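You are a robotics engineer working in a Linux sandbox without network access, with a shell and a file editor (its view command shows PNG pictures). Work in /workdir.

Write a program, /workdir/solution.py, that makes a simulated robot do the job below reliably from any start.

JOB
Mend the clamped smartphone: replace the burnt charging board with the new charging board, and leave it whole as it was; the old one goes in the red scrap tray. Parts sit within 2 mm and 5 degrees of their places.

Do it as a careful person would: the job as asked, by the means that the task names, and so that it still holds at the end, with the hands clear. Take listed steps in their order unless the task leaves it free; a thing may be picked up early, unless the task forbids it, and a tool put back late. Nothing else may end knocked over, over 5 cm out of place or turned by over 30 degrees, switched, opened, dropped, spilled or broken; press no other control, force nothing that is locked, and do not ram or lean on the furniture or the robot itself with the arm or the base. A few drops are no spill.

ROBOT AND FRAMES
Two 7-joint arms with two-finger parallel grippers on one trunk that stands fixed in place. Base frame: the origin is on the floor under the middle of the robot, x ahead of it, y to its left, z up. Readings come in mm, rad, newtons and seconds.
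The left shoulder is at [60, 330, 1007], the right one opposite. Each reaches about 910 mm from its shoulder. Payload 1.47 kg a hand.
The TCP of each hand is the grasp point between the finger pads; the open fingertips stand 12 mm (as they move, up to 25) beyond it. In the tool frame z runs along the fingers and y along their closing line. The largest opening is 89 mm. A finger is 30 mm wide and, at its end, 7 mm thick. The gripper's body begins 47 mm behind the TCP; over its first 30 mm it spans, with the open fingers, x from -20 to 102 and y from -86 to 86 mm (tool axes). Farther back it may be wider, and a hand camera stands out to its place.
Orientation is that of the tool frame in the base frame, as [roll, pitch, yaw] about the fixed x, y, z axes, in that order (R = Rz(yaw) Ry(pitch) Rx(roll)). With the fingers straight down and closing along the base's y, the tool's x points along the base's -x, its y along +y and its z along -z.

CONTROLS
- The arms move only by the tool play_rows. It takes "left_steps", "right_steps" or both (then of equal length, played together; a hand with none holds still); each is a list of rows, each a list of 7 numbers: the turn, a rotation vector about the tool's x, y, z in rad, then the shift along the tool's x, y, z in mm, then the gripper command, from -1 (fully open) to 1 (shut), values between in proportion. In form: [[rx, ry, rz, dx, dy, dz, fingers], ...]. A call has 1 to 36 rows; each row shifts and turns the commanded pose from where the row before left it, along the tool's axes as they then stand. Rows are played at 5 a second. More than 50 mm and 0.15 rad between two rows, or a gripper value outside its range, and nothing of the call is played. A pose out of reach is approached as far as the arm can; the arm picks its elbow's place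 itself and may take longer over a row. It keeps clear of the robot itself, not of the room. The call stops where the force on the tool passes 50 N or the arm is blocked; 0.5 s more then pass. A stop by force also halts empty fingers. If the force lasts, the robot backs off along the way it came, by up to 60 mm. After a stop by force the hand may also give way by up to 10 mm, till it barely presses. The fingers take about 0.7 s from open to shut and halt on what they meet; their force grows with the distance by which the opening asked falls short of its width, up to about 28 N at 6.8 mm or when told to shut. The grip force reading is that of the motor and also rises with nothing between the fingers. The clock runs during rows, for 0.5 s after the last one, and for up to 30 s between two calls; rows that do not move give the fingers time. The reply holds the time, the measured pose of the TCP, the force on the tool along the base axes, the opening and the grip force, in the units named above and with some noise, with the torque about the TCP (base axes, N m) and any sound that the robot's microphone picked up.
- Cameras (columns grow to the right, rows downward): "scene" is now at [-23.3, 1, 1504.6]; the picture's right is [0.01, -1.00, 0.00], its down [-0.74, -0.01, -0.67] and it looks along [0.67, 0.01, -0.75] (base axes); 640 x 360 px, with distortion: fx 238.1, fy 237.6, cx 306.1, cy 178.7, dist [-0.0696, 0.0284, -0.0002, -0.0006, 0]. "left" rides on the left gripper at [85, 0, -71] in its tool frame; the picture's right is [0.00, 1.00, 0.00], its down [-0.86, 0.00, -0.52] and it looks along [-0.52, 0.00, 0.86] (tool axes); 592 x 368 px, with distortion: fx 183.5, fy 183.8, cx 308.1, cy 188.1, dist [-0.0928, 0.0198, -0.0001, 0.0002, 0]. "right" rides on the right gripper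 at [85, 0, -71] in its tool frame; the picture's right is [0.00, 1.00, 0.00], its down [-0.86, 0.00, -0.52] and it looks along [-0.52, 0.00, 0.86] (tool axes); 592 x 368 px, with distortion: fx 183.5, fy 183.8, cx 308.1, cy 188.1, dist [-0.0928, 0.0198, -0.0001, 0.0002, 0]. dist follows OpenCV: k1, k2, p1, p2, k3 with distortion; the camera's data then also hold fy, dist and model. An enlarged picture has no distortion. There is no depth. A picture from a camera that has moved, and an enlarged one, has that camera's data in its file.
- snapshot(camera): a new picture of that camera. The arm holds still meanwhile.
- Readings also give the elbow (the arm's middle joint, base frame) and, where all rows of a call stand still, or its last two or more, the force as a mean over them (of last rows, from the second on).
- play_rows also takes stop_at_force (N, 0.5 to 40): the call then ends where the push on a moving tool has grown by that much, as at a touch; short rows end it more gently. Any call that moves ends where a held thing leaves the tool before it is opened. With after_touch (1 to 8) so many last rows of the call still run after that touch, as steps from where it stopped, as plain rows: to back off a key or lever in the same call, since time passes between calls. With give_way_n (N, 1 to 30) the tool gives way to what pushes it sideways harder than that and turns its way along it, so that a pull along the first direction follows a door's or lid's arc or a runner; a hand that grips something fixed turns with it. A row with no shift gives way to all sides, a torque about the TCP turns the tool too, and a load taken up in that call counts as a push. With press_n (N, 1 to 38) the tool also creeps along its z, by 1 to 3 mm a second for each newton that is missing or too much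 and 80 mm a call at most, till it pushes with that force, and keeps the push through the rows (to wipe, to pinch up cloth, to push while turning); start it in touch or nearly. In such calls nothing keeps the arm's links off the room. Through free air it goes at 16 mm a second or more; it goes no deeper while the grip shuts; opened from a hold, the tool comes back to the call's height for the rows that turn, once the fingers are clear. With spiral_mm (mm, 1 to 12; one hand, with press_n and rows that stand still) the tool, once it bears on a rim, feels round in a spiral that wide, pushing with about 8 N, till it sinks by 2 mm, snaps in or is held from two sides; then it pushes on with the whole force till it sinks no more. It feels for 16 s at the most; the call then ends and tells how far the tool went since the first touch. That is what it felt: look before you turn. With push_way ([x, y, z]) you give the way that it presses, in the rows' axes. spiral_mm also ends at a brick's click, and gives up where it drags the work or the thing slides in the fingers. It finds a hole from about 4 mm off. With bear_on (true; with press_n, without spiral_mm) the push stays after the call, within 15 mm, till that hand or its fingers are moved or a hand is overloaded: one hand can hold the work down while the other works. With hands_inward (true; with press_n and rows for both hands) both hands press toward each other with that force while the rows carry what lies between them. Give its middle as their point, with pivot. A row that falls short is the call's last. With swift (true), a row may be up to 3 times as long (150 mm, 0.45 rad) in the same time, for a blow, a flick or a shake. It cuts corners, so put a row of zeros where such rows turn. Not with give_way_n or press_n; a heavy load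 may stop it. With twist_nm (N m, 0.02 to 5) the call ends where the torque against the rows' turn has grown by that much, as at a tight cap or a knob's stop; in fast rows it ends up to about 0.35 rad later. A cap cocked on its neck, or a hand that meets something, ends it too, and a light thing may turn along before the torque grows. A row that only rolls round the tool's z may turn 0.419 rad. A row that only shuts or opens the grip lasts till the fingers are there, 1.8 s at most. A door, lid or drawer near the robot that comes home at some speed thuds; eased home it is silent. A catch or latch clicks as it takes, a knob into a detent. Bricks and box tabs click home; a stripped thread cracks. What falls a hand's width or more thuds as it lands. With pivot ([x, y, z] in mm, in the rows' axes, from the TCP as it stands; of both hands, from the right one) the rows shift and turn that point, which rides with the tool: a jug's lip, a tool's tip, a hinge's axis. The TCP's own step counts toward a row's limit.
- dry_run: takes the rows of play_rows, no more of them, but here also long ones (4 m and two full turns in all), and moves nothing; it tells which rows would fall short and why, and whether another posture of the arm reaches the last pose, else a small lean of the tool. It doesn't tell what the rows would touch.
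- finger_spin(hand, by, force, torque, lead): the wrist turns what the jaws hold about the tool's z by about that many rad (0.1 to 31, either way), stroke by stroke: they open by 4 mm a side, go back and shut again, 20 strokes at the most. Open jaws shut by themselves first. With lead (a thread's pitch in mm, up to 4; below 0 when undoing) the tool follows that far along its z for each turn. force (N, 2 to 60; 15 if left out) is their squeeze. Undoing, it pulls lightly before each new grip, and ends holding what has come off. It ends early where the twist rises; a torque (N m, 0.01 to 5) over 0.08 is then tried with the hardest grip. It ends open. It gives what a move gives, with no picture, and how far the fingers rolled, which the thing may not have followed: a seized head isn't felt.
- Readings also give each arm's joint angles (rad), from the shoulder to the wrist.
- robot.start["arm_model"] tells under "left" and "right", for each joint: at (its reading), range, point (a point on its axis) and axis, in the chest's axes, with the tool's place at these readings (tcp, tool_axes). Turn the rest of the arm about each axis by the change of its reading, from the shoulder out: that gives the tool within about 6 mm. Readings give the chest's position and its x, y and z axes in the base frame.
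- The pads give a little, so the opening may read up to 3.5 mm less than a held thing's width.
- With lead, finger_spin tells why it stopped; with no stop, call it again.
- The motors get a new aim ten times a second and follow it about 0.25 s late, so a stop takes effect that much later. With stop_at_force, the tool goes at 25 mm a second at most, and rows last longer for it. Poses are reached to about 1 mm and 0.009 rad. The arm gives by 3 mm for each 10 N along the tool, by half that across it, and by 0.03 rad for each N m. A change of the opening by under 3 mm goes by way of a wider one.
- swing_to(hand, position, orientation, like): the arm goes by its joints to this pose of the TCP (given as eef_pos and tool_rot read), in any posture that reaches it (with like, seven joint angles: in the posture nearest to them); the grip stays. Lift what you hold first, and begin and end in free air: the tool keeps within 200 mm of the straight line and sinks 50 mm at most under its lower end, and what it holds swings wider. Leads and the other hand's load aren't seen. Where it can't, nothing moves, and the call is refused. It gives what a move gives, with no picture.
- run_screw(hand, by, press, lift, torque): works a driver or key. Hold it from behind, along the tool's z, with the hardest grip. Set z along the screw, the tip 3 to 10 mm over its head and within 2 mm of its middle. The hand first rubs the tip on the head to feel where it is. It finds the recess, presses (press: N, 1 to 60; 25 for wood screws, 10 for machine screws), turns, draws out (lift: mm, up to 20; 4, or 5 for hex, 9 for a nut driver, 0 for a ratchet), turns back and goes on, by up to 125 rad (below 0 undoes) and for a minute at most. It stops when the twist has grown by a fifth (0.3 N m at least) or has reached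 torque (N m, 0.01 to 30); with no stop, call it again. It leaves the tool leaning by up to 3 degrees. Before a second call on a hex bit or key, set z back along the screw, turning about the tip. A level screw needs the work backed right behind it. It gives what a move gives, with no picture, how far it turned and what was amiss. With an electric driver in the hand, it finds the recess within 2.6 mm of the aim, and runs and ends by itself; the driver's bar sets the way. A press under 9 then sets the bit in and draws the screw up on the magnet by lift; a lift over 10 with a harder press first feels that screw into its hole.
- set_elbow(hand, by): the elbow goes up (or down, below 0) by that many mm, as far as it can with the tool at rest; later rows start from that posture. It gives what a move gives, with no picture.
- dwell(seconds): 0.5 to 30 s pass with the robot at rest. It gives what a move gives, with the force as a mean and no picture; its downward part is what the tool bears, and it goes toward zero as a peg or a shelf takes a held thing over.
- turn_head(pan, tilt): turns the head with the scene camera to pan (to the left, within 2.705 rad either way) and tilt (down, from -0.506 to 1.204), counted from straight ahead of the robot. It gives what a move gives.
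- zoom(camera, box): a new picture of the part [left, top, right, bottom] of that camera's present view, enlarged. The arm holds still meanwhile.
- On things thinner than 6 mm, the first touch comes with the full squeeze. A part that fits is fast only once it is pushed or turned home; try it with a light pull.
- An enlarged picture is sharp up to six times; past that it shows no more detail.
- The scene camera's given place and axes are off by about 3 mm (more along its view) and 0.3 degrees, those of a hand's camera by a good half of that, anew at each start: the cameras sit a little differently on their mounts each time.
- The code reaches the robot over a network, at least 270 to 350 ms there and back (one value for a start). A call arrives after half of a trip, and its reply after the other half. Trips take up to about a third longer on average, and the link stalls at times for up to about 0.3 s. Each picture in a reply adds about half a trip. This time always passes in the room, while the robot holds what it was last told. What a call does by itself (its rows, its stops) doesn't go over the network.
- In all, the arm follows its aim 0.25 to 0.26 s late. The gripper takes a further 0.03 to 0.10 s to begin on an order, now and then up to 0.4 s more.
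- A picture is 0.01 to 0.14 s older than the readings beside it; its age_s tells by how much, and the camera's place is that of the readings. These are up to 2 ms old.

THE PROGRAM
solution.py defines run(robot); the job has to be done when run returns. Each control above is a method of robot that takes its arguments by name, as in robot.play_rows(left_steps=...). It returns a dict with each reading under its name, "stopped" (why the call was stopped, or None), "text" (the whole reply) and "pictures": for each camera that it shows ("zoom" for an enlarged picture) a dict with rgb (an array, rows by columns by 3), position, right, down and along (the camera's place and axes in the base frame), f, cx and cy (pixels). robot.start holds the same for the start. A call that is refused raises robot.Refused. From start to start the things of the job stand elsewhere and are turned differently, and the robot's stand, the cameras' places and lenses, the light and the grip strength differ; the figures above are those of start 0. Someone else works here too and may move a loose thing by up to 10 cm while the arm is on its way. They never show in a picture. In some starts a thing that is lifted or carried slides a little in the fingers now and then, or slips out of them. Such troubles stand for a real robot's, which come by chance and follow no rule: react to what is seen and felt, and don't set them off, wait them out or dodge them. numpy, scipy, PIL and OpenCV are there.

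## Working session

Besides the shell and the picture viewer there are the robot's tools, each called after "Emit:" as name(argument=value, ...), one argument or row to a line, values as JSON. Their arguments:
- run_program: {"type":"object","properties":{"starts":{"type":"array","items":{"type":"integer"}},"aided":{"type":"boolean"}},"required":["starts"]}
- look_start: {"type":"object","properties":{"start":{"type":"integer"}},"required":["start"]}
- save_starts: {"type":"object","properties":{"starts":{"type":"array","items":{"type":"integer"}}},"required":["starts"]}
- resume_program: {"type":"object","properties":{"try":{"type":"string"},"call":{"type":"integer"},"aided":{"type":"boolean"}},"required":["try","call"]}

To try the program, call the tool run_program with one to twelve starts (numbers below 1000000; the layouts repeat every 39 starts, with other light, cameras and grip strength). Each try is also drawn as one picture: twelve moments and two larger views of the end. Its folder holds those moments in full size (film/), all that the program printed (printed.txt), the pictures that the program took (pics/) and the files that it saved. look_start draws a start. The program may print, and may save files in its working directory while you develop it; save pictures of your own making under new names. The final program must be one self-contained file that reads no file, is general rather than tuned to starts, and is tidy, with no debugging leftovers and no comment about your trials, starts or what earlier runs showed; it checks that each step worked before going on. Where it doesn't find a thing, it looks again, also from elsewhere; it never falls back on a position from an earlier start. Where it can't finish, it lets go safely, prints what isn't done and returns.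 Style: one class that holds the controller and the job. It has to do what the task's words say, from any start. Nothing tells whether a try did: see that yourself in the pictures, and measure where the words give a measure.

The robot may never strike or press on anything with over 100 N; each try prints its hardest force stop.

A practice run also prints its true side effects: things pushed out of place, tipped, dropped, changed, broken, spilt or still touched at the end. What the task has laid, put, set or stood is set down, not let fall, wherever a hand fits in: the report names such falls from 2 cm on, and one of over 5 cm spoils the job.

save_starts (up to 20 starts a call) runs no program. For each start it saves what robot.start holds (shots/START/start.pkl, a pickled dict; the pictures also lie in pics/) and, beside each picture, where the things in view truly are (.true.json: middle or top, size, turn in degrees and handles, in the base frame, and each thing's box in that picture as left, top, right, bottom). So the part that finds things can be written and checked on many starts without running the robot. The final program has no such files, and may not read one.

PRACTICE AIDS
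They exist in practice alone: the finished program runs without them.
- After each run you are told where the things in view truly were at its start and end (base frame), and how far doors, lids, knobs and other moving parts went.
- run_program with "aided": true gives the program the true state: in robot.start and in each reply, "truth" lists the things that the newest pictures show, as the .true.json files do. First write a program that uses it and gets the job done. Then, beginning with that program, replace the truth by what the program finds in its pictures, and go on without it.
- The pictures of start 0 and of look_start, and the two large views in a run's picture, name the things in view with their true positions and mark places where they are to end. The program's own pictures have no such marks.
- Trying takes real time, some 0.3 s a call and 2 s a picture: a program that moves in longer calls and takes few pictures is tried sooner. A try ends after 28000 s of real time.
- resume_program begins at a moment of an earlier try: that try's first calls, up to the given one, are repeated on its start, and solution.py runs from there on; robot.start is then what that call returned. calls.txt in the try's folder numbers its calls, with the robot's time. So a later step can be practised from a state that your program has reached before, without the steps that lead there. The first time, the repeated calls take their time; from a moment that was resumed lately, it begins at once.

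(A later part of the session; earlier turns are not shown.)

Emit:
run_program(
  starts=[392,784,1176,1571,1968,2358,2754,3149,3547,3908],
)

```text
start 392: the program ran to its end; ended at 376 s after 194 calls; force stops 0; side effects: none; picture: runs/027_start392/film.png
truly, at the start (base frame, mm): new charging board middle [573.0, -134.0, 748.0], turned 179.0 degrees; steel flex clip middle [632.0, -51.0, 764.0], turned -90.0 degrees; black ringer module middle [629.0, -79.0, 764.0], turned -90.0 degrees; burnt charging board middle [620.0, -60.0, 763.0], turned -90.0 degrees; scrap top [670.0, 210.0, 744.0], turned -90.0 degrees; red scrap tray middle [670.0, 210.0, 750.0], turned -90.0 degrees; board rest middle [650.0, -250.0, 744.0], turned -90.0 degrees; battery drawer middle [689.0, 492.0, 1017.0], slid to -0.0 (shut 0.0, open 115.0); sim tray drawer middle [689.0, 492.0, 955.0], slid to 0.0 (shut 0.0, open 115.0); lens drawer middle [689.0, 492.0, 893.0], slid to 0.0 (shut 0.0, open 115.0)
truly, at the end (base frame, mm): new charging board middle [619.0, -61.0, 763.0], turned -89.0 degrees; steel flex clip middle [632.0, -51.0, 764.0], turned -90.0 degrees; black ringer module middle [629.0, -79.0, 764.0], turned -90.0 degrees; burnt charging board middle [655.0, 220.0, 747.0], turned 90.0 degrees; scrap top [670.0, 210.0, 744.0], turned -90.0 degrees; battery drawer middle [689.0, 492.0, 1017.0], slid to -0.0 (shut 0.0, open 115.0); sim tray drawer middle [689.0, 492.0, 955.0], slid to 0.0 (shut 0.0, open 115.0); lens drawer middle [689.0, 492.0, 893.0], slid to 0.0 (shut 0.0, open 115.0); motor drawer middle [689.0, 592.0, 955.0], slid to -0.0 (shut 0.0, open 115.0); shield drawer middle [689.0, 592.0, 893.0], slid to -0.0 (shut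 0.0, open 115.0); board rest middle [650.0, -250.0, 744.0], turned -90.0 degrees; white lead middle [610.0, -596.0, 742.0]
truly, parts that move: battery drawer slides from 0 (shut) to 115 (open) mm: -0 at the start, -0 to -0 on the way, -0 at the end; sim tray drawer slides from 0 (shut) to 115 (open) mm: 0 at the start, 0 to 0 on the way, 0 at the end; lens drawer slides from 0 (shut) to 115 (open) mm: 0 at the start, 0 to 0 on the way, 0 at the end; motor drawer slides from 0 (shut) to 115 (open) mm: -0 at the start, -0 to -0 on the way, -0 at the end; shield drawer slides from 0 (shut) to 115 (open) mm: -0 at the start, -0 to -0 on the way, -0 at the end
Done: find the phone
Done: take the ringer out
Done: take the flex clip out
Done: put the burnt board in the scrap tray
Done: fit the new board
Done: refit the flex clip
Done: refit the ringer

start 784: the program ran to its end; ended at 472 s after 237 calls; force stops 0; side effects: none; picture: runs/027_start784/film.png
truly, at the start (base frame, mm): new charging board middle [655.0, -159.0, 750.0], turned 7.0 degrees; steel flex clip middle [682.0, 49.0, 764.0], turned -90.0 degrees; black ringer module middle [679.0, 21.0, 764.0], turned -90.0 degrees; burnt charging board middle [670.0, 40.0, 763.0], turned -90.0 degrees; scrap top [720.0, 310.0, 744.0], turned -90.0 degrees; red scrap tray middle [720.0, 310.0, 750.0], turned -90.0 degrees
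truly, at the end (base frame, mm): new charging board middle [670.0, 39.0, 763.0], turned -90.0 degrees; steel flex clip middle [682.0, 49.0, 764.0], turned -90.0 degrees; black ringer module middle [679.0, 21.0, 764.0], turned -90.0 degrees; burnt charging board middle [710.0, 313.0, 747.0], turned -90.0 degrees; scrap top [720.0, 310.0, 744.0], turned -90.0 degrees; battery drawer middle [739.0, 592.0, 1017.0], slid to -0.0 (shut 0.0, open 115.0); sim tray drawer middle [739.0, 592.0, 955.0], slid to 0.0 (shut 0.0, open 115.0); white lead middle [660.0, -496.0, 742.0]; lens drawer middle [739.0, 592.0, 893.0], slid to 0.0 (shut 0.0, open 115.0)
truly, parts that move: battery drawer slides from 0 (shut) to 115 (open) mm: -0 at the start, -0 to -0 on the way, -0 at the end; sim tray drawer slides from 0 (shut) to 115 (open) mm: 0 at the start, 0 to 0 on the way, 0 at the end; lens drawer slides from 0 (shut) to 115 (open) mm: 0 at the start, 0 to 0 on the way, 0 at the end; shield drawer slides from 0 (shut) to 115 (open) mm: -0 at the start, -0 to -0 on the way, -0 at the end; motor drawer slides from 0 (shut) to 115 (open) mm: -0 at the start, -0 to -0 on the way, -0 at the end; sub board drawer slides from 0 (shut) to 115 (open) mm: 0 at the start, 0 to 0 on the way, 0 at the end; top spares cabinet drawer slides from 0 (shut) to 445 (open) mm: 0 at the start, 0 to 0 on the way, 0 at the end; second spares cabinet drawer slides from 0 (shut) to 445 (open) mm: 0 at the start, 0 to 0 on the way, 0 at the end
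Done: find the phone
Done: take the ringer out
Done: take the flex clip out
Done: put the burnt board in the scrap tray
Done: fit the new board
Done: refit the flex clip
Setback: the ringer is no longer where it was
Done: refit the ringer

start 1176: the program ran to its end; ended at 468 s after 246 calls; force stops 0; side effects: none; picture: runs/027_start1176/film.png
truly, at the start (base frame, mm): new charging board middle [643.0, -106.0, 748.0], turned -129.0 degrees; steel flex clip middle [632.0, -1.0, 764.0], turned -90.0 degrees; black ringer module middle [629.0, -29.0, 764.0], turned -90.0 degrees; burnt charging board middle [620.0, -10.0, 763.0], turned -90.0 degrees; scrap top [670.0, 260.0, 744.0], turned -90.0 degrees; board rest middle [650.0, -200.0, 744.0], turned -90.0 degrees; red scrap tray middle [670.0, 260.0, 750.0], turned -90.0 degrees; battery drawer middle [689.0, 542.0, 1017.0], slid to -0.0 (shut 0.0, open 115.0)
truly, at the end (base frame, mm): new charging board middle [620.0, -10.0, 763.0], turned -90.0 degrees; steel flex clip middle [632.0, -1.0, 764.0], turned -90.0 degrees; black ringer module middle [629.0, -29.0, 764.0], turned -90.0 degrees; burnt charging board middle [664.0, 248.0, 747.0], turned -90.0 degrees; scrap top [670.0, 260.0, 744.0], turned -90.0 degrees; battery drawer middle [689.0, 542.0, 1017.0], slid to -0.0 (shut 0.0, open 115.0); sim tray drawer middle [689.0, 542.0, 955.0], slid to 0.0 (shut 0.0, open 115.0); lens drawer middle [689.0, 542.0, 893.0], slid to 0.0 (shut 0.0, open 115.0); sub board drawer middle [689.0, 642.0, 1017.0], slid to 0.0 (shut 0.0, open 115.0); motor drawer middle [689.0, 642.0, 955.0], slid to -0.0 (shut 0.0, open 115.0); white lead middle [610.0, -546.0, 742.0]; shield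 drawer middle [689.0, 642.0, 893.0], slid to -0.0 (shut 0.0, open 115.0); red scrap tray middle [670.0, 260.0, 750.0], turned -90.0 degrees; board rest middle [650.0, -200.0, 744.0], turned -90.0 degrees
truly, parts that move: battery drawer slides from 0 (shut) to 115 (open) mm: -0 at the start, -0 to -0 on the way, -0 at the end; sim tray drawer slides from 0 (shut) to 115 (open) mm: 0 at the start, 0 to 0 on the way, 0 at the end; lens drawer slides from 0 (shut) to 115 (open) mm: 0 at the start, 0 to 0 on the way, 0 at the end; sub board drawer slides from 0 (shut) to 115 (open) mm: 0 at the start, 0 to 0 on the way, 0 at the end; motor drawer slides from 0 (shut) to 115 (open) mm: -0 at the start, -0 to -0 on the way, -0 at the end; shield drawer slides from 0 (shut) to 115 (open) mm: -0 at the start, -0 to -0 on the way, -0 at the end; top spares cabinet drawer slides from 0 (shut) to 445 (open) mm: 0 at the start, 0 to 0 on the way, 0 at the end
Done: find the phone
Done: take the ringer out
Done: take the flex clip out
Done: put the burnt board in the scrap tray
Setback: the right hand did not arrive: stopped in row 3 (right hand): the held thing left the tool; the commanded pose is now the measured one
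Done: fit the new board
Done: refit the flex clip
Done: refit the ringer

start 1571: the program ran to its end; ended at 478 s after 232 calls; force stops 0; side effects: none; picture: runs/027_start1571/film.png
truly, at the start (base frame, mm): new charging board middle [706.0, -36.0, 752.0], turned -152.0 degrees; steel flex clip middle [682.0, -101.0, 764.0], turned -90.0 degrees; black ringer module middle [679.0, -129.0, 764.0], turned -90.0 degrees; burnt charging board middle [670.0, -110.0, 763.0], turned -90.0 degrees; scrap top [720.0, 160.0, 744.0], turned -90.0 degrees; red scrap tray middle [720.0, 160.0, 750.0], turned -90.0 degrees; battery drawer middle [739.0, 442.0, 1017.0], slid to -0.0 (shut 0.0, open 115.0); sim tray drawer middle [739.0, 442.0, 955.0], slid to 0.0 (shut 0.0, open 115.0); lens drawer middle [739.0, 442.0, 893.0], slid to 0.0 (shut 0.0, open 115.0)
truly, at the end (base frame, mm): new charging board middle [670.0, -110.0, 763.0], turned -90.0 degrees; steel flex clip middle [682.0, -101.0, 764.0], turned -90.0 degrees; black ringer module middle [679.0, -129.0, 764.0], turned -90.0 degrees; burnt charging board middle [725.0, 160.0, 747.0], turned 89.0 degrees; scrap top [720.0, 160.0, 744.0], turned -90.0 degrees; battery drawer middle [739.0, 442.0, 1017.0], slid to -0.0 (shut 0.0, open 115.0); sim tray drawer middle [739.0, 442.0, 955.0], slid to 0.0 (shut 0.0, open 115.0); sub board drawer middle [739.0, 542.0, 1017.0], slid to 0.0 (shut 0.0, open 115.0); lens drawer middle [739.0, 442.0, 893.0], slid to 0.0 (shut 0.0, open 115.0); motor drawer middle [739.0, 542.0, 955.0], slid to -0.0 (shut 0.0, open 115.0); shield drawer middle [739.0, 542.0, 893.0], slid to -0.0 (shut 0.0, open 115.0); board rest middle [700.0, -300.0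, 744.0], turned -90.0 degrees; top spares cabinet drawer middle [630.0, 600.0, 744.0], slid to 0.0 (shut 0.0, open 445.0)
truly, parts that move: battery drawer slides from 0 (shut) to 115 (open) mm: -0 at the start, -0 to -0 on the way, -0 at the end; sim tray drawer slides from 0 (shut) to 115 (open) mm: 0 at the start, 0 to 0 on the way, 0 at the end; lens drawer slides from 0 (shut) to 115 (open) mm: 0 at the start, 0 to 0 on the way, 0 at the end; sub board drawer slides from 0 (shut) to 115 (open) mm: 0 at the start, 0 to 0 on the way, 0 at the end; motor drawer slides from 0 (shut) to 115 (open) mm: -0 at the start, -0 to -0 on the way, -0 at the end; shield drawer slides from 0 (shut) to 115 (open) mm: -0 at the start, -0 to -0 on the way, -0 at the end; top spares cabinet drawer slides from 0 (shut) to 445 (open) mm: 0 at the start, 0 to 0 on the way, 0 at the end
Done: find the phone
Done: take the ringer out
Done: take the flex clip out
Done: put the burnt board in the scrap tray
Done: fit the new board
Done: refit the flex clip
Done: refit the ringer

start 1968: the program ran to its end; ended at 539 s after 275 calls; force stops 0; side effects: none; picture: runs/027_start1968/film.png
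truly, at the start (base frame, mm): new charging board middle [635.0, 122.0, 743.0], turned 78.0 degrees; steel flex clip middle [682.0, -1.0, 764.0], turned -90.0 degrees; black ringer module middle [679.0, -29.0, 764.0], turned -90.0 degrees; burnt charging board middle [670.0, -10.0, 763.0], turned -90.0 degrees; scrap top [720.0, 260.0, 744.0], turned -90.0 degrees; red scrap tray middle [720.0, 260.0, 750.0], turned -90.0 degrees; sim tray drawer middle [739.0, 542.0, 955.0], slid to 0.0 (shut 0.0, open 115.0); lens drawer middle [739.0, 542.0, 893.0], slid to 0.0 (shut 0.0, open 115.0); board rest middle [700.0, -200.0, 744.0], turned -90.0 degrees
truly, at the end (base frame, mm): new charging board middle [669.0, -10.0, 763.0], turned -90.0 degrees; steel flex clip middle [682.0, -1.0, 764.0], turned -90.0 degrees; black ringer module middle [679.0, -29.0, 764.0], turned -90.0 degrees; burnt charging board middle [719.0, 259.0, 747.0], turned -90.0 degrees; scrap top [720.0, 260.0, 744.0], turned -90.0 degrees; battery drawer middle [739.0, 542.0, 1017.0], slid to -0.0 (shut 0.0, open 115.0); sim tray drawer middle [739.0, 542.0, 955.0], slid to 0.0 (shut 0.0, open 115.0); lens drawer middle [739.0, 542.0, 893.0], slid to 0.0 (shut 0.0, open 115.0); sub board drawer middle [739.0, 642.0, 1017.0], slid to 0.0 (shut 0.0, open 115.0); white lead middle [660.0, -546.0, 742.0]
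truly, parts that move: sim tray drawer slides from 0 (shut) to 115 (open) mm: 0 at the start, 0 to 0 on the way, 0 at the end; lens drawer slides from 0 (shut) to 115 (open) mm: 0 at the start, 0 to 0 on the way, 0 at the end; sub board drawer slides from 0 (shut) to 115 (open) mm: 0 at the start, 0 to 0 on the way, 0 at the end; shield drawer slides from 0 (shut) to 115 (open) mm: -0 at the start, -0 to -0 on the way, -0 at the end; motor drawer slides from 0 (shut) to 115 (open) mm: -0 at the start, -0 to -0 on the way, -0 at the end; top spares cabinet drawer slides from 0 (shut) to 445 (open) mm: 0 at the start, 0 to 0 on the way, 0 at the end; battery drawer slides from 0 (shut) to 115 (open) mm: -0 at the start, -0 to -0 on the way, -0 at the end
Done: find the phone
Setback: the ringer is not properly between the fingers
Done: take the ringer out
Done: take the flex clip out
Done: put the burnt board in the scrap tray
Done: fit the new board
Done: refit the flex clip
Done: refit the ringer

start 2358: the program ran to its end; ended at 454 s after 226 calls; force stops 0; side effects: none; picture: runs/027_start2358/film.png
truly, at the start (base frame, mm): new charging board middle [635.0, 122.0, 743.0], turned 78.0 degrees; steel flex clip middle [682.0, -1.0, 764.0], turned -90.0 degrees; black ringer module middle [679.0, -29.0, 764.0], turned -90.0 degrees; burnt charging board middle [670.0, -10.0, 763.0], turned -90.0 degrees; scrap top [720.0, 260.0, 744.0], turned -90.0 degrees; board rest middle [700.0, -200.0, 744.0], turned -90.0 degrees
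truly, at the end (base frame, mm): new charging board middle [670.0, -10.0, 763.0], turned -90.0 degrees; steel flex clip middle [682.0, -1.0, 764.0], turned -90.0 degrees; black ringer module middle [679.0, -29.0, 764.0], turned -90.0 degrees; burnt charging board middle [715.0, 256.0, 747.0], turned -90.0 degrees; scrap top [720.0, 260.0, 744.0], turned -90.0 degrees; battery drawer middle [739.0, 542.0, 1017.0], slid to -0.0 (shut 0.0, open 115.0); sim tray drawer middle [739.0, 542.0, 955.0], slid to 0.0 (shut 0.0, open 115.0); lens drawer middle [739.0, 542.0, 893.0], slid to 0.0 (shut 0.0, open 115.0); sub board drawer middle [739.0, 642.0, 1017.0], slid to 0.0 (shut 0.0, open 115.0); white lead middle [660.0, -546.0, 742.0]
truly, parts that move: battery drawer slides from 0 (shut) to 115 (open) mm: -0 at the start, -0 to -0 on the way, -0 at the end; sim tray drawer slides from 0 (shut) to 115 (open) mm: 0 at the start, 0 to 0 on the way, 0 at the end; lens drawer slides from 0 (shut) to 115 (open) mm: 0 at the start, 0 to 0 on the way, 0 at the end; sub board drawer slides from 0 (shut) to 115 (open) mm: 0 at the start, 0 to 0 on the way, 0 at the end; shield drawer slides from 0 (shut) to 115 (open) mm: -0 at the start, -0 to -0 on the way, -0 at the end; motor drawer slides from 0 (shut) to 115 (open) mm: -0 at the start, -0 to -0 on the way, -0 at the end; top spares cabinet drawer slides from 0 (shut) to 445 (open) mm: 0 at the start, 0 to 0 on the way, 0 at the end
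Done: find the phone
Done: take the ringer out
Done: take the flex clip out
Done: put the burnt board in the scrap tray
Done: fit the new board
Done: refit the flex clip
Done: refit the ringer

start 2754: the program ran to its end; ended at 404 s after 212 calls; force stops 0; side effects: none; picture: runs/027_start2754/film.png
truly, at the start (base frame, mm): new charging board middle [710.0, -254.0, 751.0], turned 176.0 degrees; steel flex clip middle [632.0, -51.0, 764.0], turned -90.0 degrees; black ringer module middle [629.0, -79.0, 764.0], turned -90.0 degrees; burnt charging board middle [620.0, -60.0, 763.0], turned -90.0 degrees; scrap top [670.0, 210.0, 744.0], turned -90.0 degrees; board rest middle [726.0, -299.0, 744.0], turned -92.0 degrees
truly, at the end (base frame, mm): new charging board middle [620.0, -59.0, 763.0], turned -90.0 degrees; steel flex clip middle [632.0, -51.0, 764.0], turned -90.0 degrees; black ringer module middle [629.0, -79.0, 764.0], turned -90.0 degrees; burnt charging board middle [655.0, 219.0, 747.0], turned 90.0 degrees; scrap top [670.0, 210.0, 744.0], turned -90.0 degrees; battery drawer middle [689.0, 492.0, 1017.0], slid to -0.0 (shut 0.0, open 115.0); sim tray drawer middle [689.0, 492.0, 955.0], slid to 0.0 (shut 0.0, open 115.0); lens drawer middle [689.0, 492.0, 893.0], slid to 0.0 (shut 0.0, open 115.0); sub board drawer middle [689.0, 592.0, 1017.0], slid to 0.0 (shut 0.0, open 115.0); motor drawer middle [689.0, 592.0, 955.0], slid to -0.0 (shut 0.0, open 115.0); shield drawer middle [689.0, 592.0, 893.0], slid to -0.0 (shut 0.0, open 115.0); white lead middle [610.0, -596.0, 742.0]
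truly, parts that move: battery drawer slides from 0 (shut) to 115 (open) mm: -0 at the start, -0 to -0 on the way, -0 at the end; sim tray drawer slides from 0 (shut) to 115 (open) mm: 0 at the start, 0 to 0 on the way, 0 at the end; lens drawer slides from 0 (shut) to 115 (open) mm: 0 at the start, 0 to 0 on the way, 0 at the end; sub board drawer slides from 0 (shut) to 115 (open) mm: 0 at the start, 0 to 0 on the way, 0 at the end; motor drawer slides from 0 (shut) to 115 (open) mm: -0 at the start, -0 to -0 on the way, -0 at the end; shield drawer slides from 0 (shut) to 115 (open) mm: -0 at the start, -0 to -0 on the way, -0 at the end
Done: find the phone
Done: take the ringer out
Done: take the flex clip out
Done: put the burnt board in the scrap tray
Done: fit the new board
Done: refit the flex clip
Done: refit the ringer

start 3149: the program ran to its end; ended at 364 s after 182 calls; force stops 0; side effects: none; picture: runs/027_start3149/film.png
truly, at the start (base frame, mm): new charging board middle [657.0, -95.0, 749.0], turned 129.0 degrees; steel flex clip middle [682.0, -1.0, 764.0], turned -90.0 degrees; black ringer module middle [679.0, -29.0, 764.0], turned -90.0 degrees; burnt charging board middle [670.0, -10.0, 763.0], turned -90.0 degrees; scrap top [720.0, 260.0, 744.0], turned -90.0 degrees; board rest middle [700.0, -200.0, 744.0], turned -90.0 degrees
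truly, at the end (base frame, mm): new charging board middle [670.0, -10.0, 763.0], turned -91.0 degrees; steel flex clip middle [682.0, -1.0, 764.0], turned -90.0 degrees; black ringer module middle [679.0, -29.0, 764.0], turned -90.0 degrees; burnt charging board middle [706.0, 254.0, 747.0], turned -90.0 degrees; scrap top [720.0, 260.0, 744.0], turned -90.0 degrees; battery drawer middle [739.0, 542.0, 1017.0], slid to -0.0 (shut 0.0, open 115.0); sim tray drawer middle [739.0, 542.0, 955.0], slid to 0.0 (shut 0.0, open 115.0); lens drawer middle [739.0, 542.0, 893.0], slid to 0.0 (shut 0.0, open 115.0); sub board drawer middle [739.0, 642.0, 1017.0], slid to 0.0 (shut 0.0, open 115.0); white lead middle [660.0, -546.0, 742.0]
truly, parts that move: battery drawer slides from 0 (shut) to 115 (open) mm: -0 at the start, -0 to -0 on the way, -0 at the end; sim tray drawer slides from 0 (shut) to 115 (open) mm: 0 at the start, 0 to 0 on the way, 0 at the end; lens drawer slides from 0 (shut) to 115 (open) mm: 0 at the start, 0 to 0 on the way, 0 at the end; sub board drawer slides from 0 (shut) to 115 (open) mm: 0 at the start, 0 to 0 on the way, 0 at the end; shield drawer slides from 0 (shut) to 115 (open) mm: -0 at the start, -0 to -0 on the way, -0 at the end; motor drawer slides from 0 (shut) to 115 (open) mm: -0 at the start, -0 to -0 on the way, -0 at the end; top spares cabinet drawer slides from 0 (shut) to 445 (open) mm: 0 at the start, 0 to 0 on the way, 0 at the end
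Done: find the phone
Done: take the ringer out
Done: take the flex clip out
Done: put the burnt board in the scrap tray
Done: fit the new board
Done: refit the flex clip
Done: refit the ringer

start 3547: the program ran to its end; ended at 529 s after 258 calls; force stops 0; side effects: none; picture: runs/027_start3547/film.png
truly, at the start (base frame, mm): new charging board middle [622.0, -35.0, 748.0], turned -40.0 degrees; steel flex clip middle [682.0, -101.0, 764.0], turned -90.0 degrees; black ringer module middle [679.0, -129.0, 764.0], turned -90.0 degrees; burnt charging board middle [670.0, -110.0, 763.0], turned -90.0 degrees; scrap top [720.0, 160.0, 744.0], turned -90.0 degrees; red scrap tray middle [720.0, 160.0, 750.0], turned -90.0 degrees; battery drawer middle [739.0, 442.0, 1017.0], slid to -0.0 (shut 0.0, open 115.0); sim tray drawer middle [739.0, 442.0, 955.0], slid to 0.0 (shut 0.0, open 115.0); lens drawer middle [739.0, 442.0, 893.0], slid to 0.0 (shut 0.0, open 115.0); board rest middle [700.0, -300.0, 744.0], turned -90.0 degrees
truly, at the end (base frame, mm): new charging board middle [670.0, -110.0, 763.0], turned -90.0 degrees; steel flex clip middle [682.0, -101.0, 764.0], turned -90.0 degrees; black ringer module middle [679.0, -129.0, 764.0], turned -90.0 degrees; burnt charging board middle [724.0, 172.0, 747.0], turned 90.0 degrees; scrap top [720.0, 160.0, 744.0], turned -90.0 degrees; battery drawer middle [739.0, 442.0, 1017.0], slid to -0.0 (shut 0.0, open 115.0); sim tray drawer middle [739.0, 442.0, 955.0], slid to 0.0 (shut 0.0, open 115.0); sub board drawer middle [739.0, 542.0, 1017.0], slid to 0.0 (shut 0.0, open 115.0); lens drawer middle [739.0, 442.0, 893.0], slid to 0.0 (shut 0.0, open 115.0); motor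 drawer middle [739.0, 542.0, 955.0], slid to -0.0 (shut 0.0, open 115.0); shield drawer middle [739.0, 542.0, 893.0], slid to -0.0 (shut 0.0, open 115.0); board rest middle [700.0, -300.0, 744.0], turned -90.0 degrees
truly, parts that move: battery drawer slides from 0 (shut) to 115 (open) mm: -0 at the start, -0 to -0 on the way, -0 at the end; sim tray drawer slides from 0 (shut) to 115 (open) mm: 0 at the start, 0 to 0 on the way, 0 at the end; lens drawer slides from 0 (shut) to 115 (open) mm: 0 at the start, 0 to 0 on the way, 0 at the end; sub board drawer slides from 0 (shut) to 115 (open) mm: 0 at the start, 0 to 0 on the way, 0 at the end; motor drawer slides from 0 (shut) to 115 (open) mm: -0 at the start, -0 to -0 on the way, -0 at the end; shield drawer slides from 0 (shut) to 115 (open) mm: -0 at the start, -0 to -0 on the way, -0 at the end
Done: find the phone
Done: take the ringer out
Done: take the flex clip out
Done: put the burnt board in the scrap tray
Done: fit the new board
Setback: the flex clip is no longer where it was
Done: refit the flex clip
Done: refit the ringer

start 3908: the program ran to its end; ended at 373 s after 184 calls; force stops 0; side effects: none; picture: runs/027_start3908/film.png
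truly, at the start (base frame, mm): new charging board middle [740.0, -225.0, 743.0], turned -123.0 degrees; steel flex clip middle [632.0, -51.0, 764.0], turned -90.0 degrees; black ringer module middle [629.0, -79.0, 764.0], turned -90.0 degrees; burnt charging board middle [620.0, -60.0, 763.0], turned -90.0 degrees; scrap top [670.0, 210.0, 744.0], turned -90.0 degrees; board rest middle [650.0, -250.0, 744.0], turned -90.0 degrees; white wide plug middle [713.0, -540.0, 744.0], turned -90.0 degrees; white lead middle [610.0, -596.0, 742.0]; red scrap tray middle [670.0, 210.0, 750.0], turned -90.0 degrees; battery drawer middle [689.0, 492.0, 1017.0], slid to -0.0 (shut 0.0, open 115.0); sim tray drawer middle [689.0, 492.0, 955.0], slid to 0.0 (shut 0.0, open 115.0); white small plug middle [701.0, -655.0, 744.0], turned -90.0 degrees; lens drawer middle [689.0, 492.0, 893.0], slid to 0.0 (shut 0.0, open 115.0)
truly, at the end (base frame, mm): new charging board middle [619.0, -61.0, 763.0], turned -90.0 degrees; steel flex clip middle [632.0, -51.0, 764.0], turned -90.0 degrees; black ringer module middle [629.0, -79.0, 764.0], turned -90.0 degrees; burnt charging board middle [672.0, 211.0, 747.0], turned -90.0 degrees; scrap top [670.0, 210.0, 744.0], turned -90.0 degrees; battery drawer middle [689.0, 492.0, 1017.0], slid to -0.0 (shut 0.0, open 115.0); sim tray drawer middle [689.0, 492.0, 955.0], slid to 0.0 (shut 0.0, open 115.0); lens drawer middle [689.0, 492.0, 893.0], slid to 0.0 (shut 0.0, open 115.0); sub board drawer middle [689.0, 592.0, 1017.0], slid to 0.0 (shut 0.0, open 115.0); motor drawer middle [689.0, 592.0, 955.0], slid to -0.0 (shut 0.0, open 115.0); shield drawer middle [689.0, 592.0, 893.0], slid to -0.0 (shut 0.0, open 115.0); board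 rest middle [650.0, -250.0, 744.0], turned -90.0 degrees; white lead middle [610.0, -596.0, 742.0]
truly, parts that move: battery drawer slides from 0 (shut) to 115 (open) mm: -0 at the start, -0 to -0 on the way, -0 at the end; sim tray drawer slides from 0 (shut) to 115 (open) mm: 0 at the start, 0 to 0 on the way, 0 at the end; lens drawer slides from 0 (shut) to 115 (open) mm: 0 at the start, 0 to 0 on the way, 0 at the end; sub board drawer slides from 0 (shut) to 115 (open) mm: 0 at the start, 0 to 0 on the way, 0 at the end; motor drawer slides from 0 (shut) to 115 (open) mm: -0 at the start, -0 to -0 on the way, -0 at the end; shield drawer slides from 0 (shut) to 115 (open) mm: -0 at the start, -0 to -0 on the way, -0 at the end; top spares cabinet drawer slides from 0 (shut) to 445 (open) mm: 0 at the start, 0 to 0 on the way, 0 at the end
Done: find the phone
Done: take the ringer out
Done: take the flex clip out
Done: put the burnt board in the scrap tray
Done: fit the new board
Done: refit the flex clip
Done: refit the ringer
```

```bash
cd /workdir && wc -l solution.py && ls runs | tail -15 && ls runs/027_start1176 runs/027_start1968 && python -m pyflakes solution.py; grep -n "truth\|open(\|np.load\|imwrite\|pickle" solution.py
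```

```text
1427 solution.py
026_start33
026_start34
026_start35
026_start36
026_start38
027_start1176
027_start1571
027_start1968
027_start2358
027_start2754
027_start3149
027_start3547
027_start3908
027_start392
027_start784
runs/027_start1176:
calls.txt
film
film.png
pics
printed.txt
solution.py

runs/027_start1968:
calls.txt
film
film.png
pics
printed.txt
solution.py
python3.13: No module named pyflakes
```

View /workdir/runs/027_start1176/film.png

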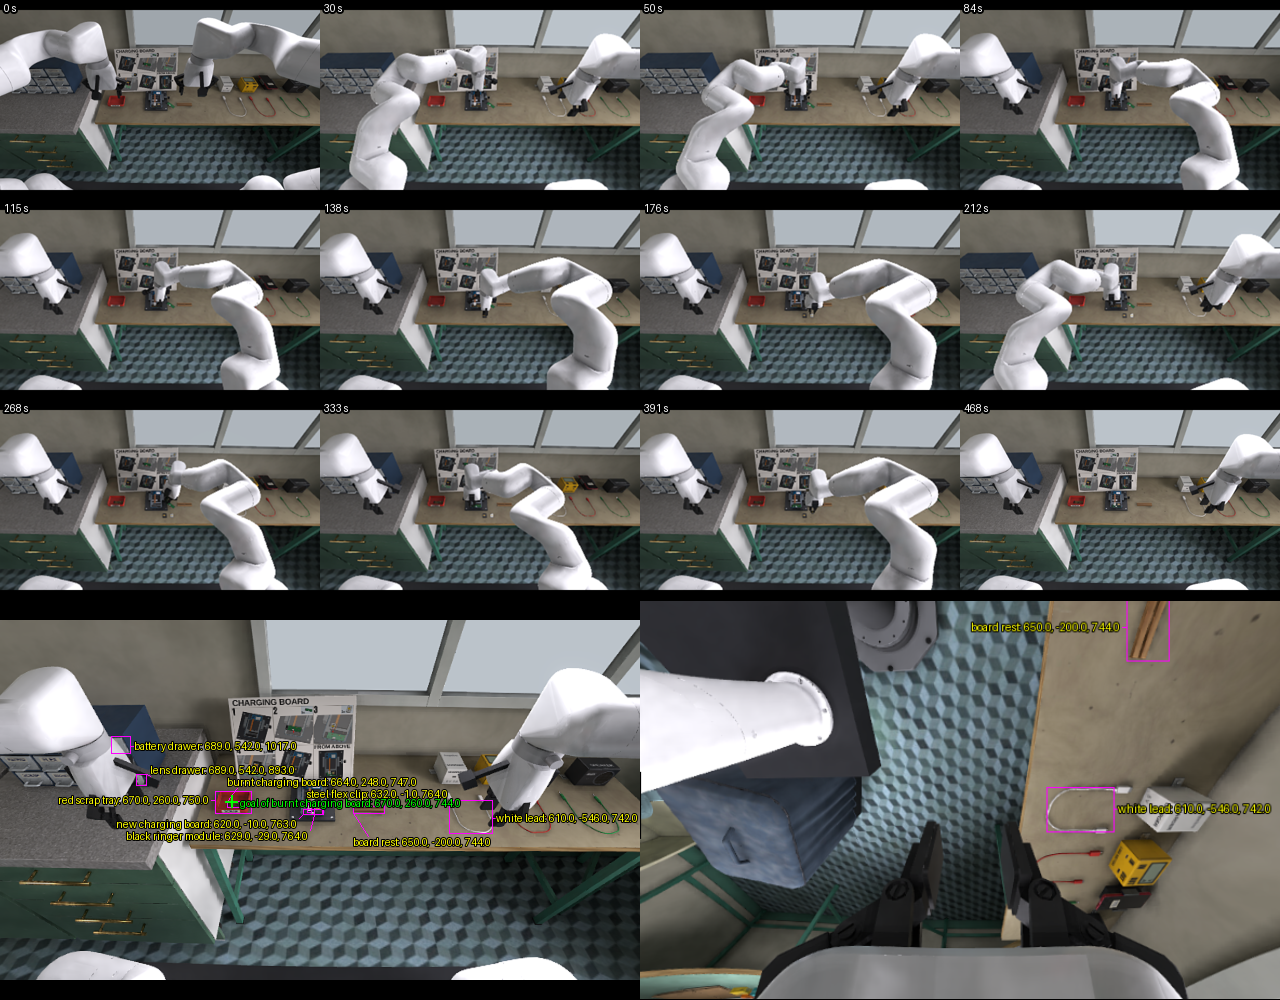

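View /workdir/runs/027_start1968/film.png

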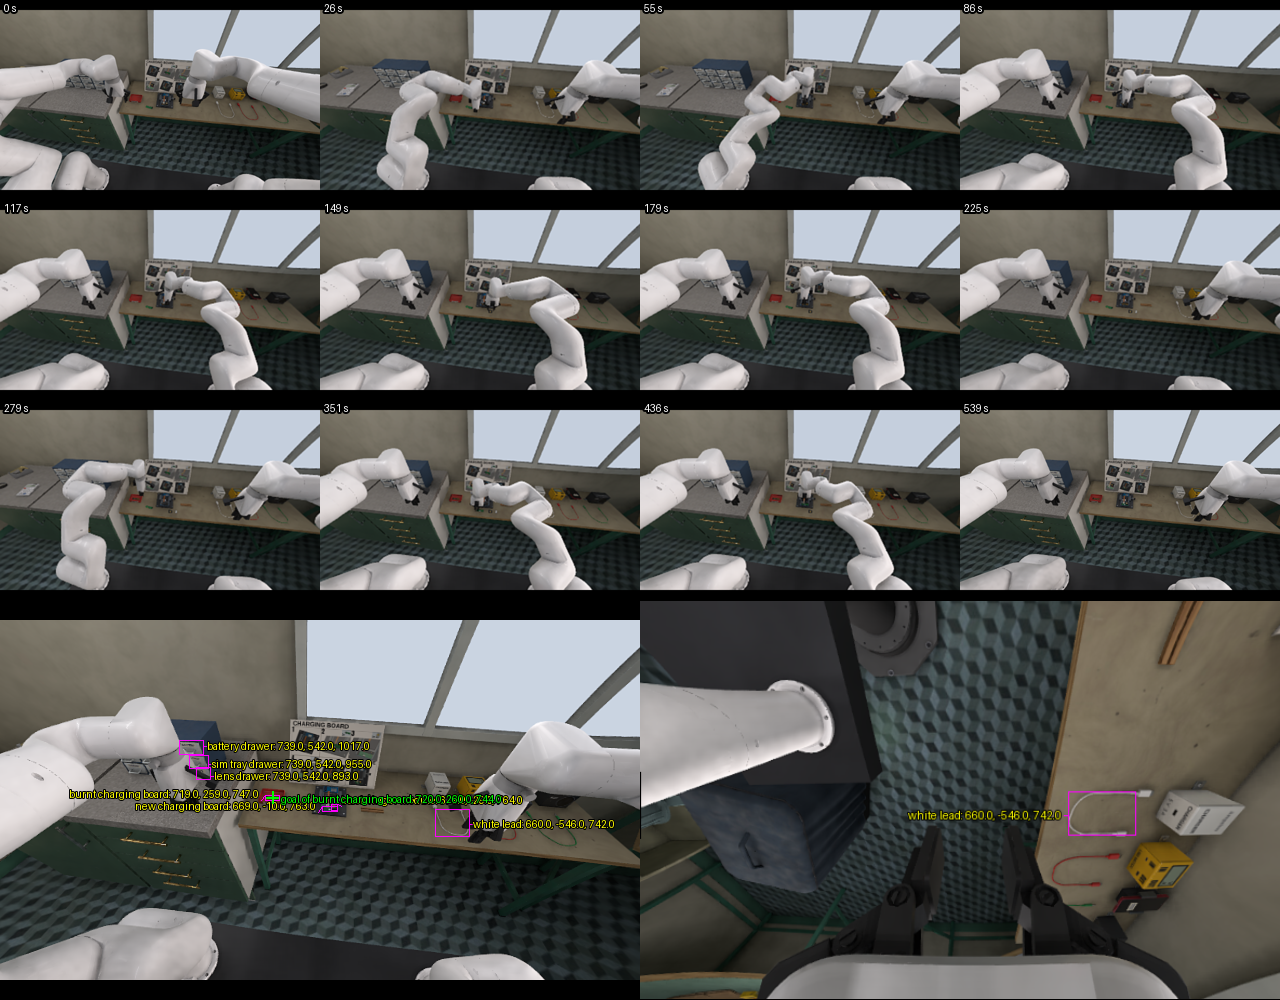

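```bash
cd /workdir && for d in runs/027_*; do cmp -s solution.py $d/solution.py && echo "== $d same file" || echo "== $d DIFFERENT"; cat $d/printed.txt; done; python -c "import ast;t=ast.parse(open('solution.py').read());print([n.name for n in t.body if isinstance(n,ast.ClassDef)])"
```

```text
== runs/027_start1176 same file
Done: find the phone
Done: take the ringer out
Done: take the flex clip out
Done: put the burnt board in the scrap tray
Setback: the right hand did not arrive: stopped in row 3 (right hand): the held thing left the tool; the commanded pose is now the measured one
Done: fit the new board
Done: refit the flex clip
Done: refit the ringer
== runs/027_start1571 same file
Done: find the phone
Done: take the ringer out
Done: take the flex clip out
Done: put the burnt board in the scrap tray
Done: fit the new board
Done: refit the flex clip
Done: refit the ringer
== runs/027_start1968 same file
Done: find the phone
Setback: the ringer is not properly between the fingers
Done: take the ringer out
Done: take the flex clip out
Done: put the burnt board in the scrap tray
Done: fit the new board
Done: refit the flex clip
Done: refit the ringer
== runs/027_start2358 same file
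Done: find the phone
Done: take the ringer out
Done: take the flex clip out
Done: put the burnt board in the scrap tray
Done: fit the new board
Done: refit the flex clip
Done: refit the ringer
== runs/027_start2754 same file
Done: find the phone
Done: take the ringer out
Done: take the flex clip out
Done: put the burnt board in the scrap tray
Done: fit the new board
Done: refit the flex clip
Done: refit the ringer
== runs/027_start3149 same file
Done: find the phone
Done: take the ringer out
Done: take the flex clip out
Done: put the burnt board in the scrap tray
Done: fit the new board
Done: refit the flex clip
Done: refit the ringer
== runs/027_start3547 same file
Done: find the phone
Done: take the ringer out
Done: take the flex clip out
Done: put the burnt board in the scrap tray
Done: fit the new board
Setback: the flex clip is no longer where it was
Done: refit the flex clip
Done: refit the ringer
== runs/027_start3908 same file
Done: find the phone
Done: take the ringer out
Done: take the flex clip out
Done: put the burnt board in the scrap tray
Done: fit the new board
Done: refit the flex clip
Done: refit the ringer
== runs/027_start392 same file
Done: find the phone
Done: take the ringer out
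Done: take the flex clip out
Done: put the burnt board in the scrap tray
Done: fit the new board
Done: refit the flex clip
Done: refit the ringer
== runs/027_start784 same file
Done: find the phone
Done: take the ringer out
Done: take the flex clip out
Done: put the burnt board in the scrap tray
Done: fit the new board
Done: refit the flex clip
Setback: the ringer is no longer where it was
Done: refit the ringer
['PhoneRepair']
```

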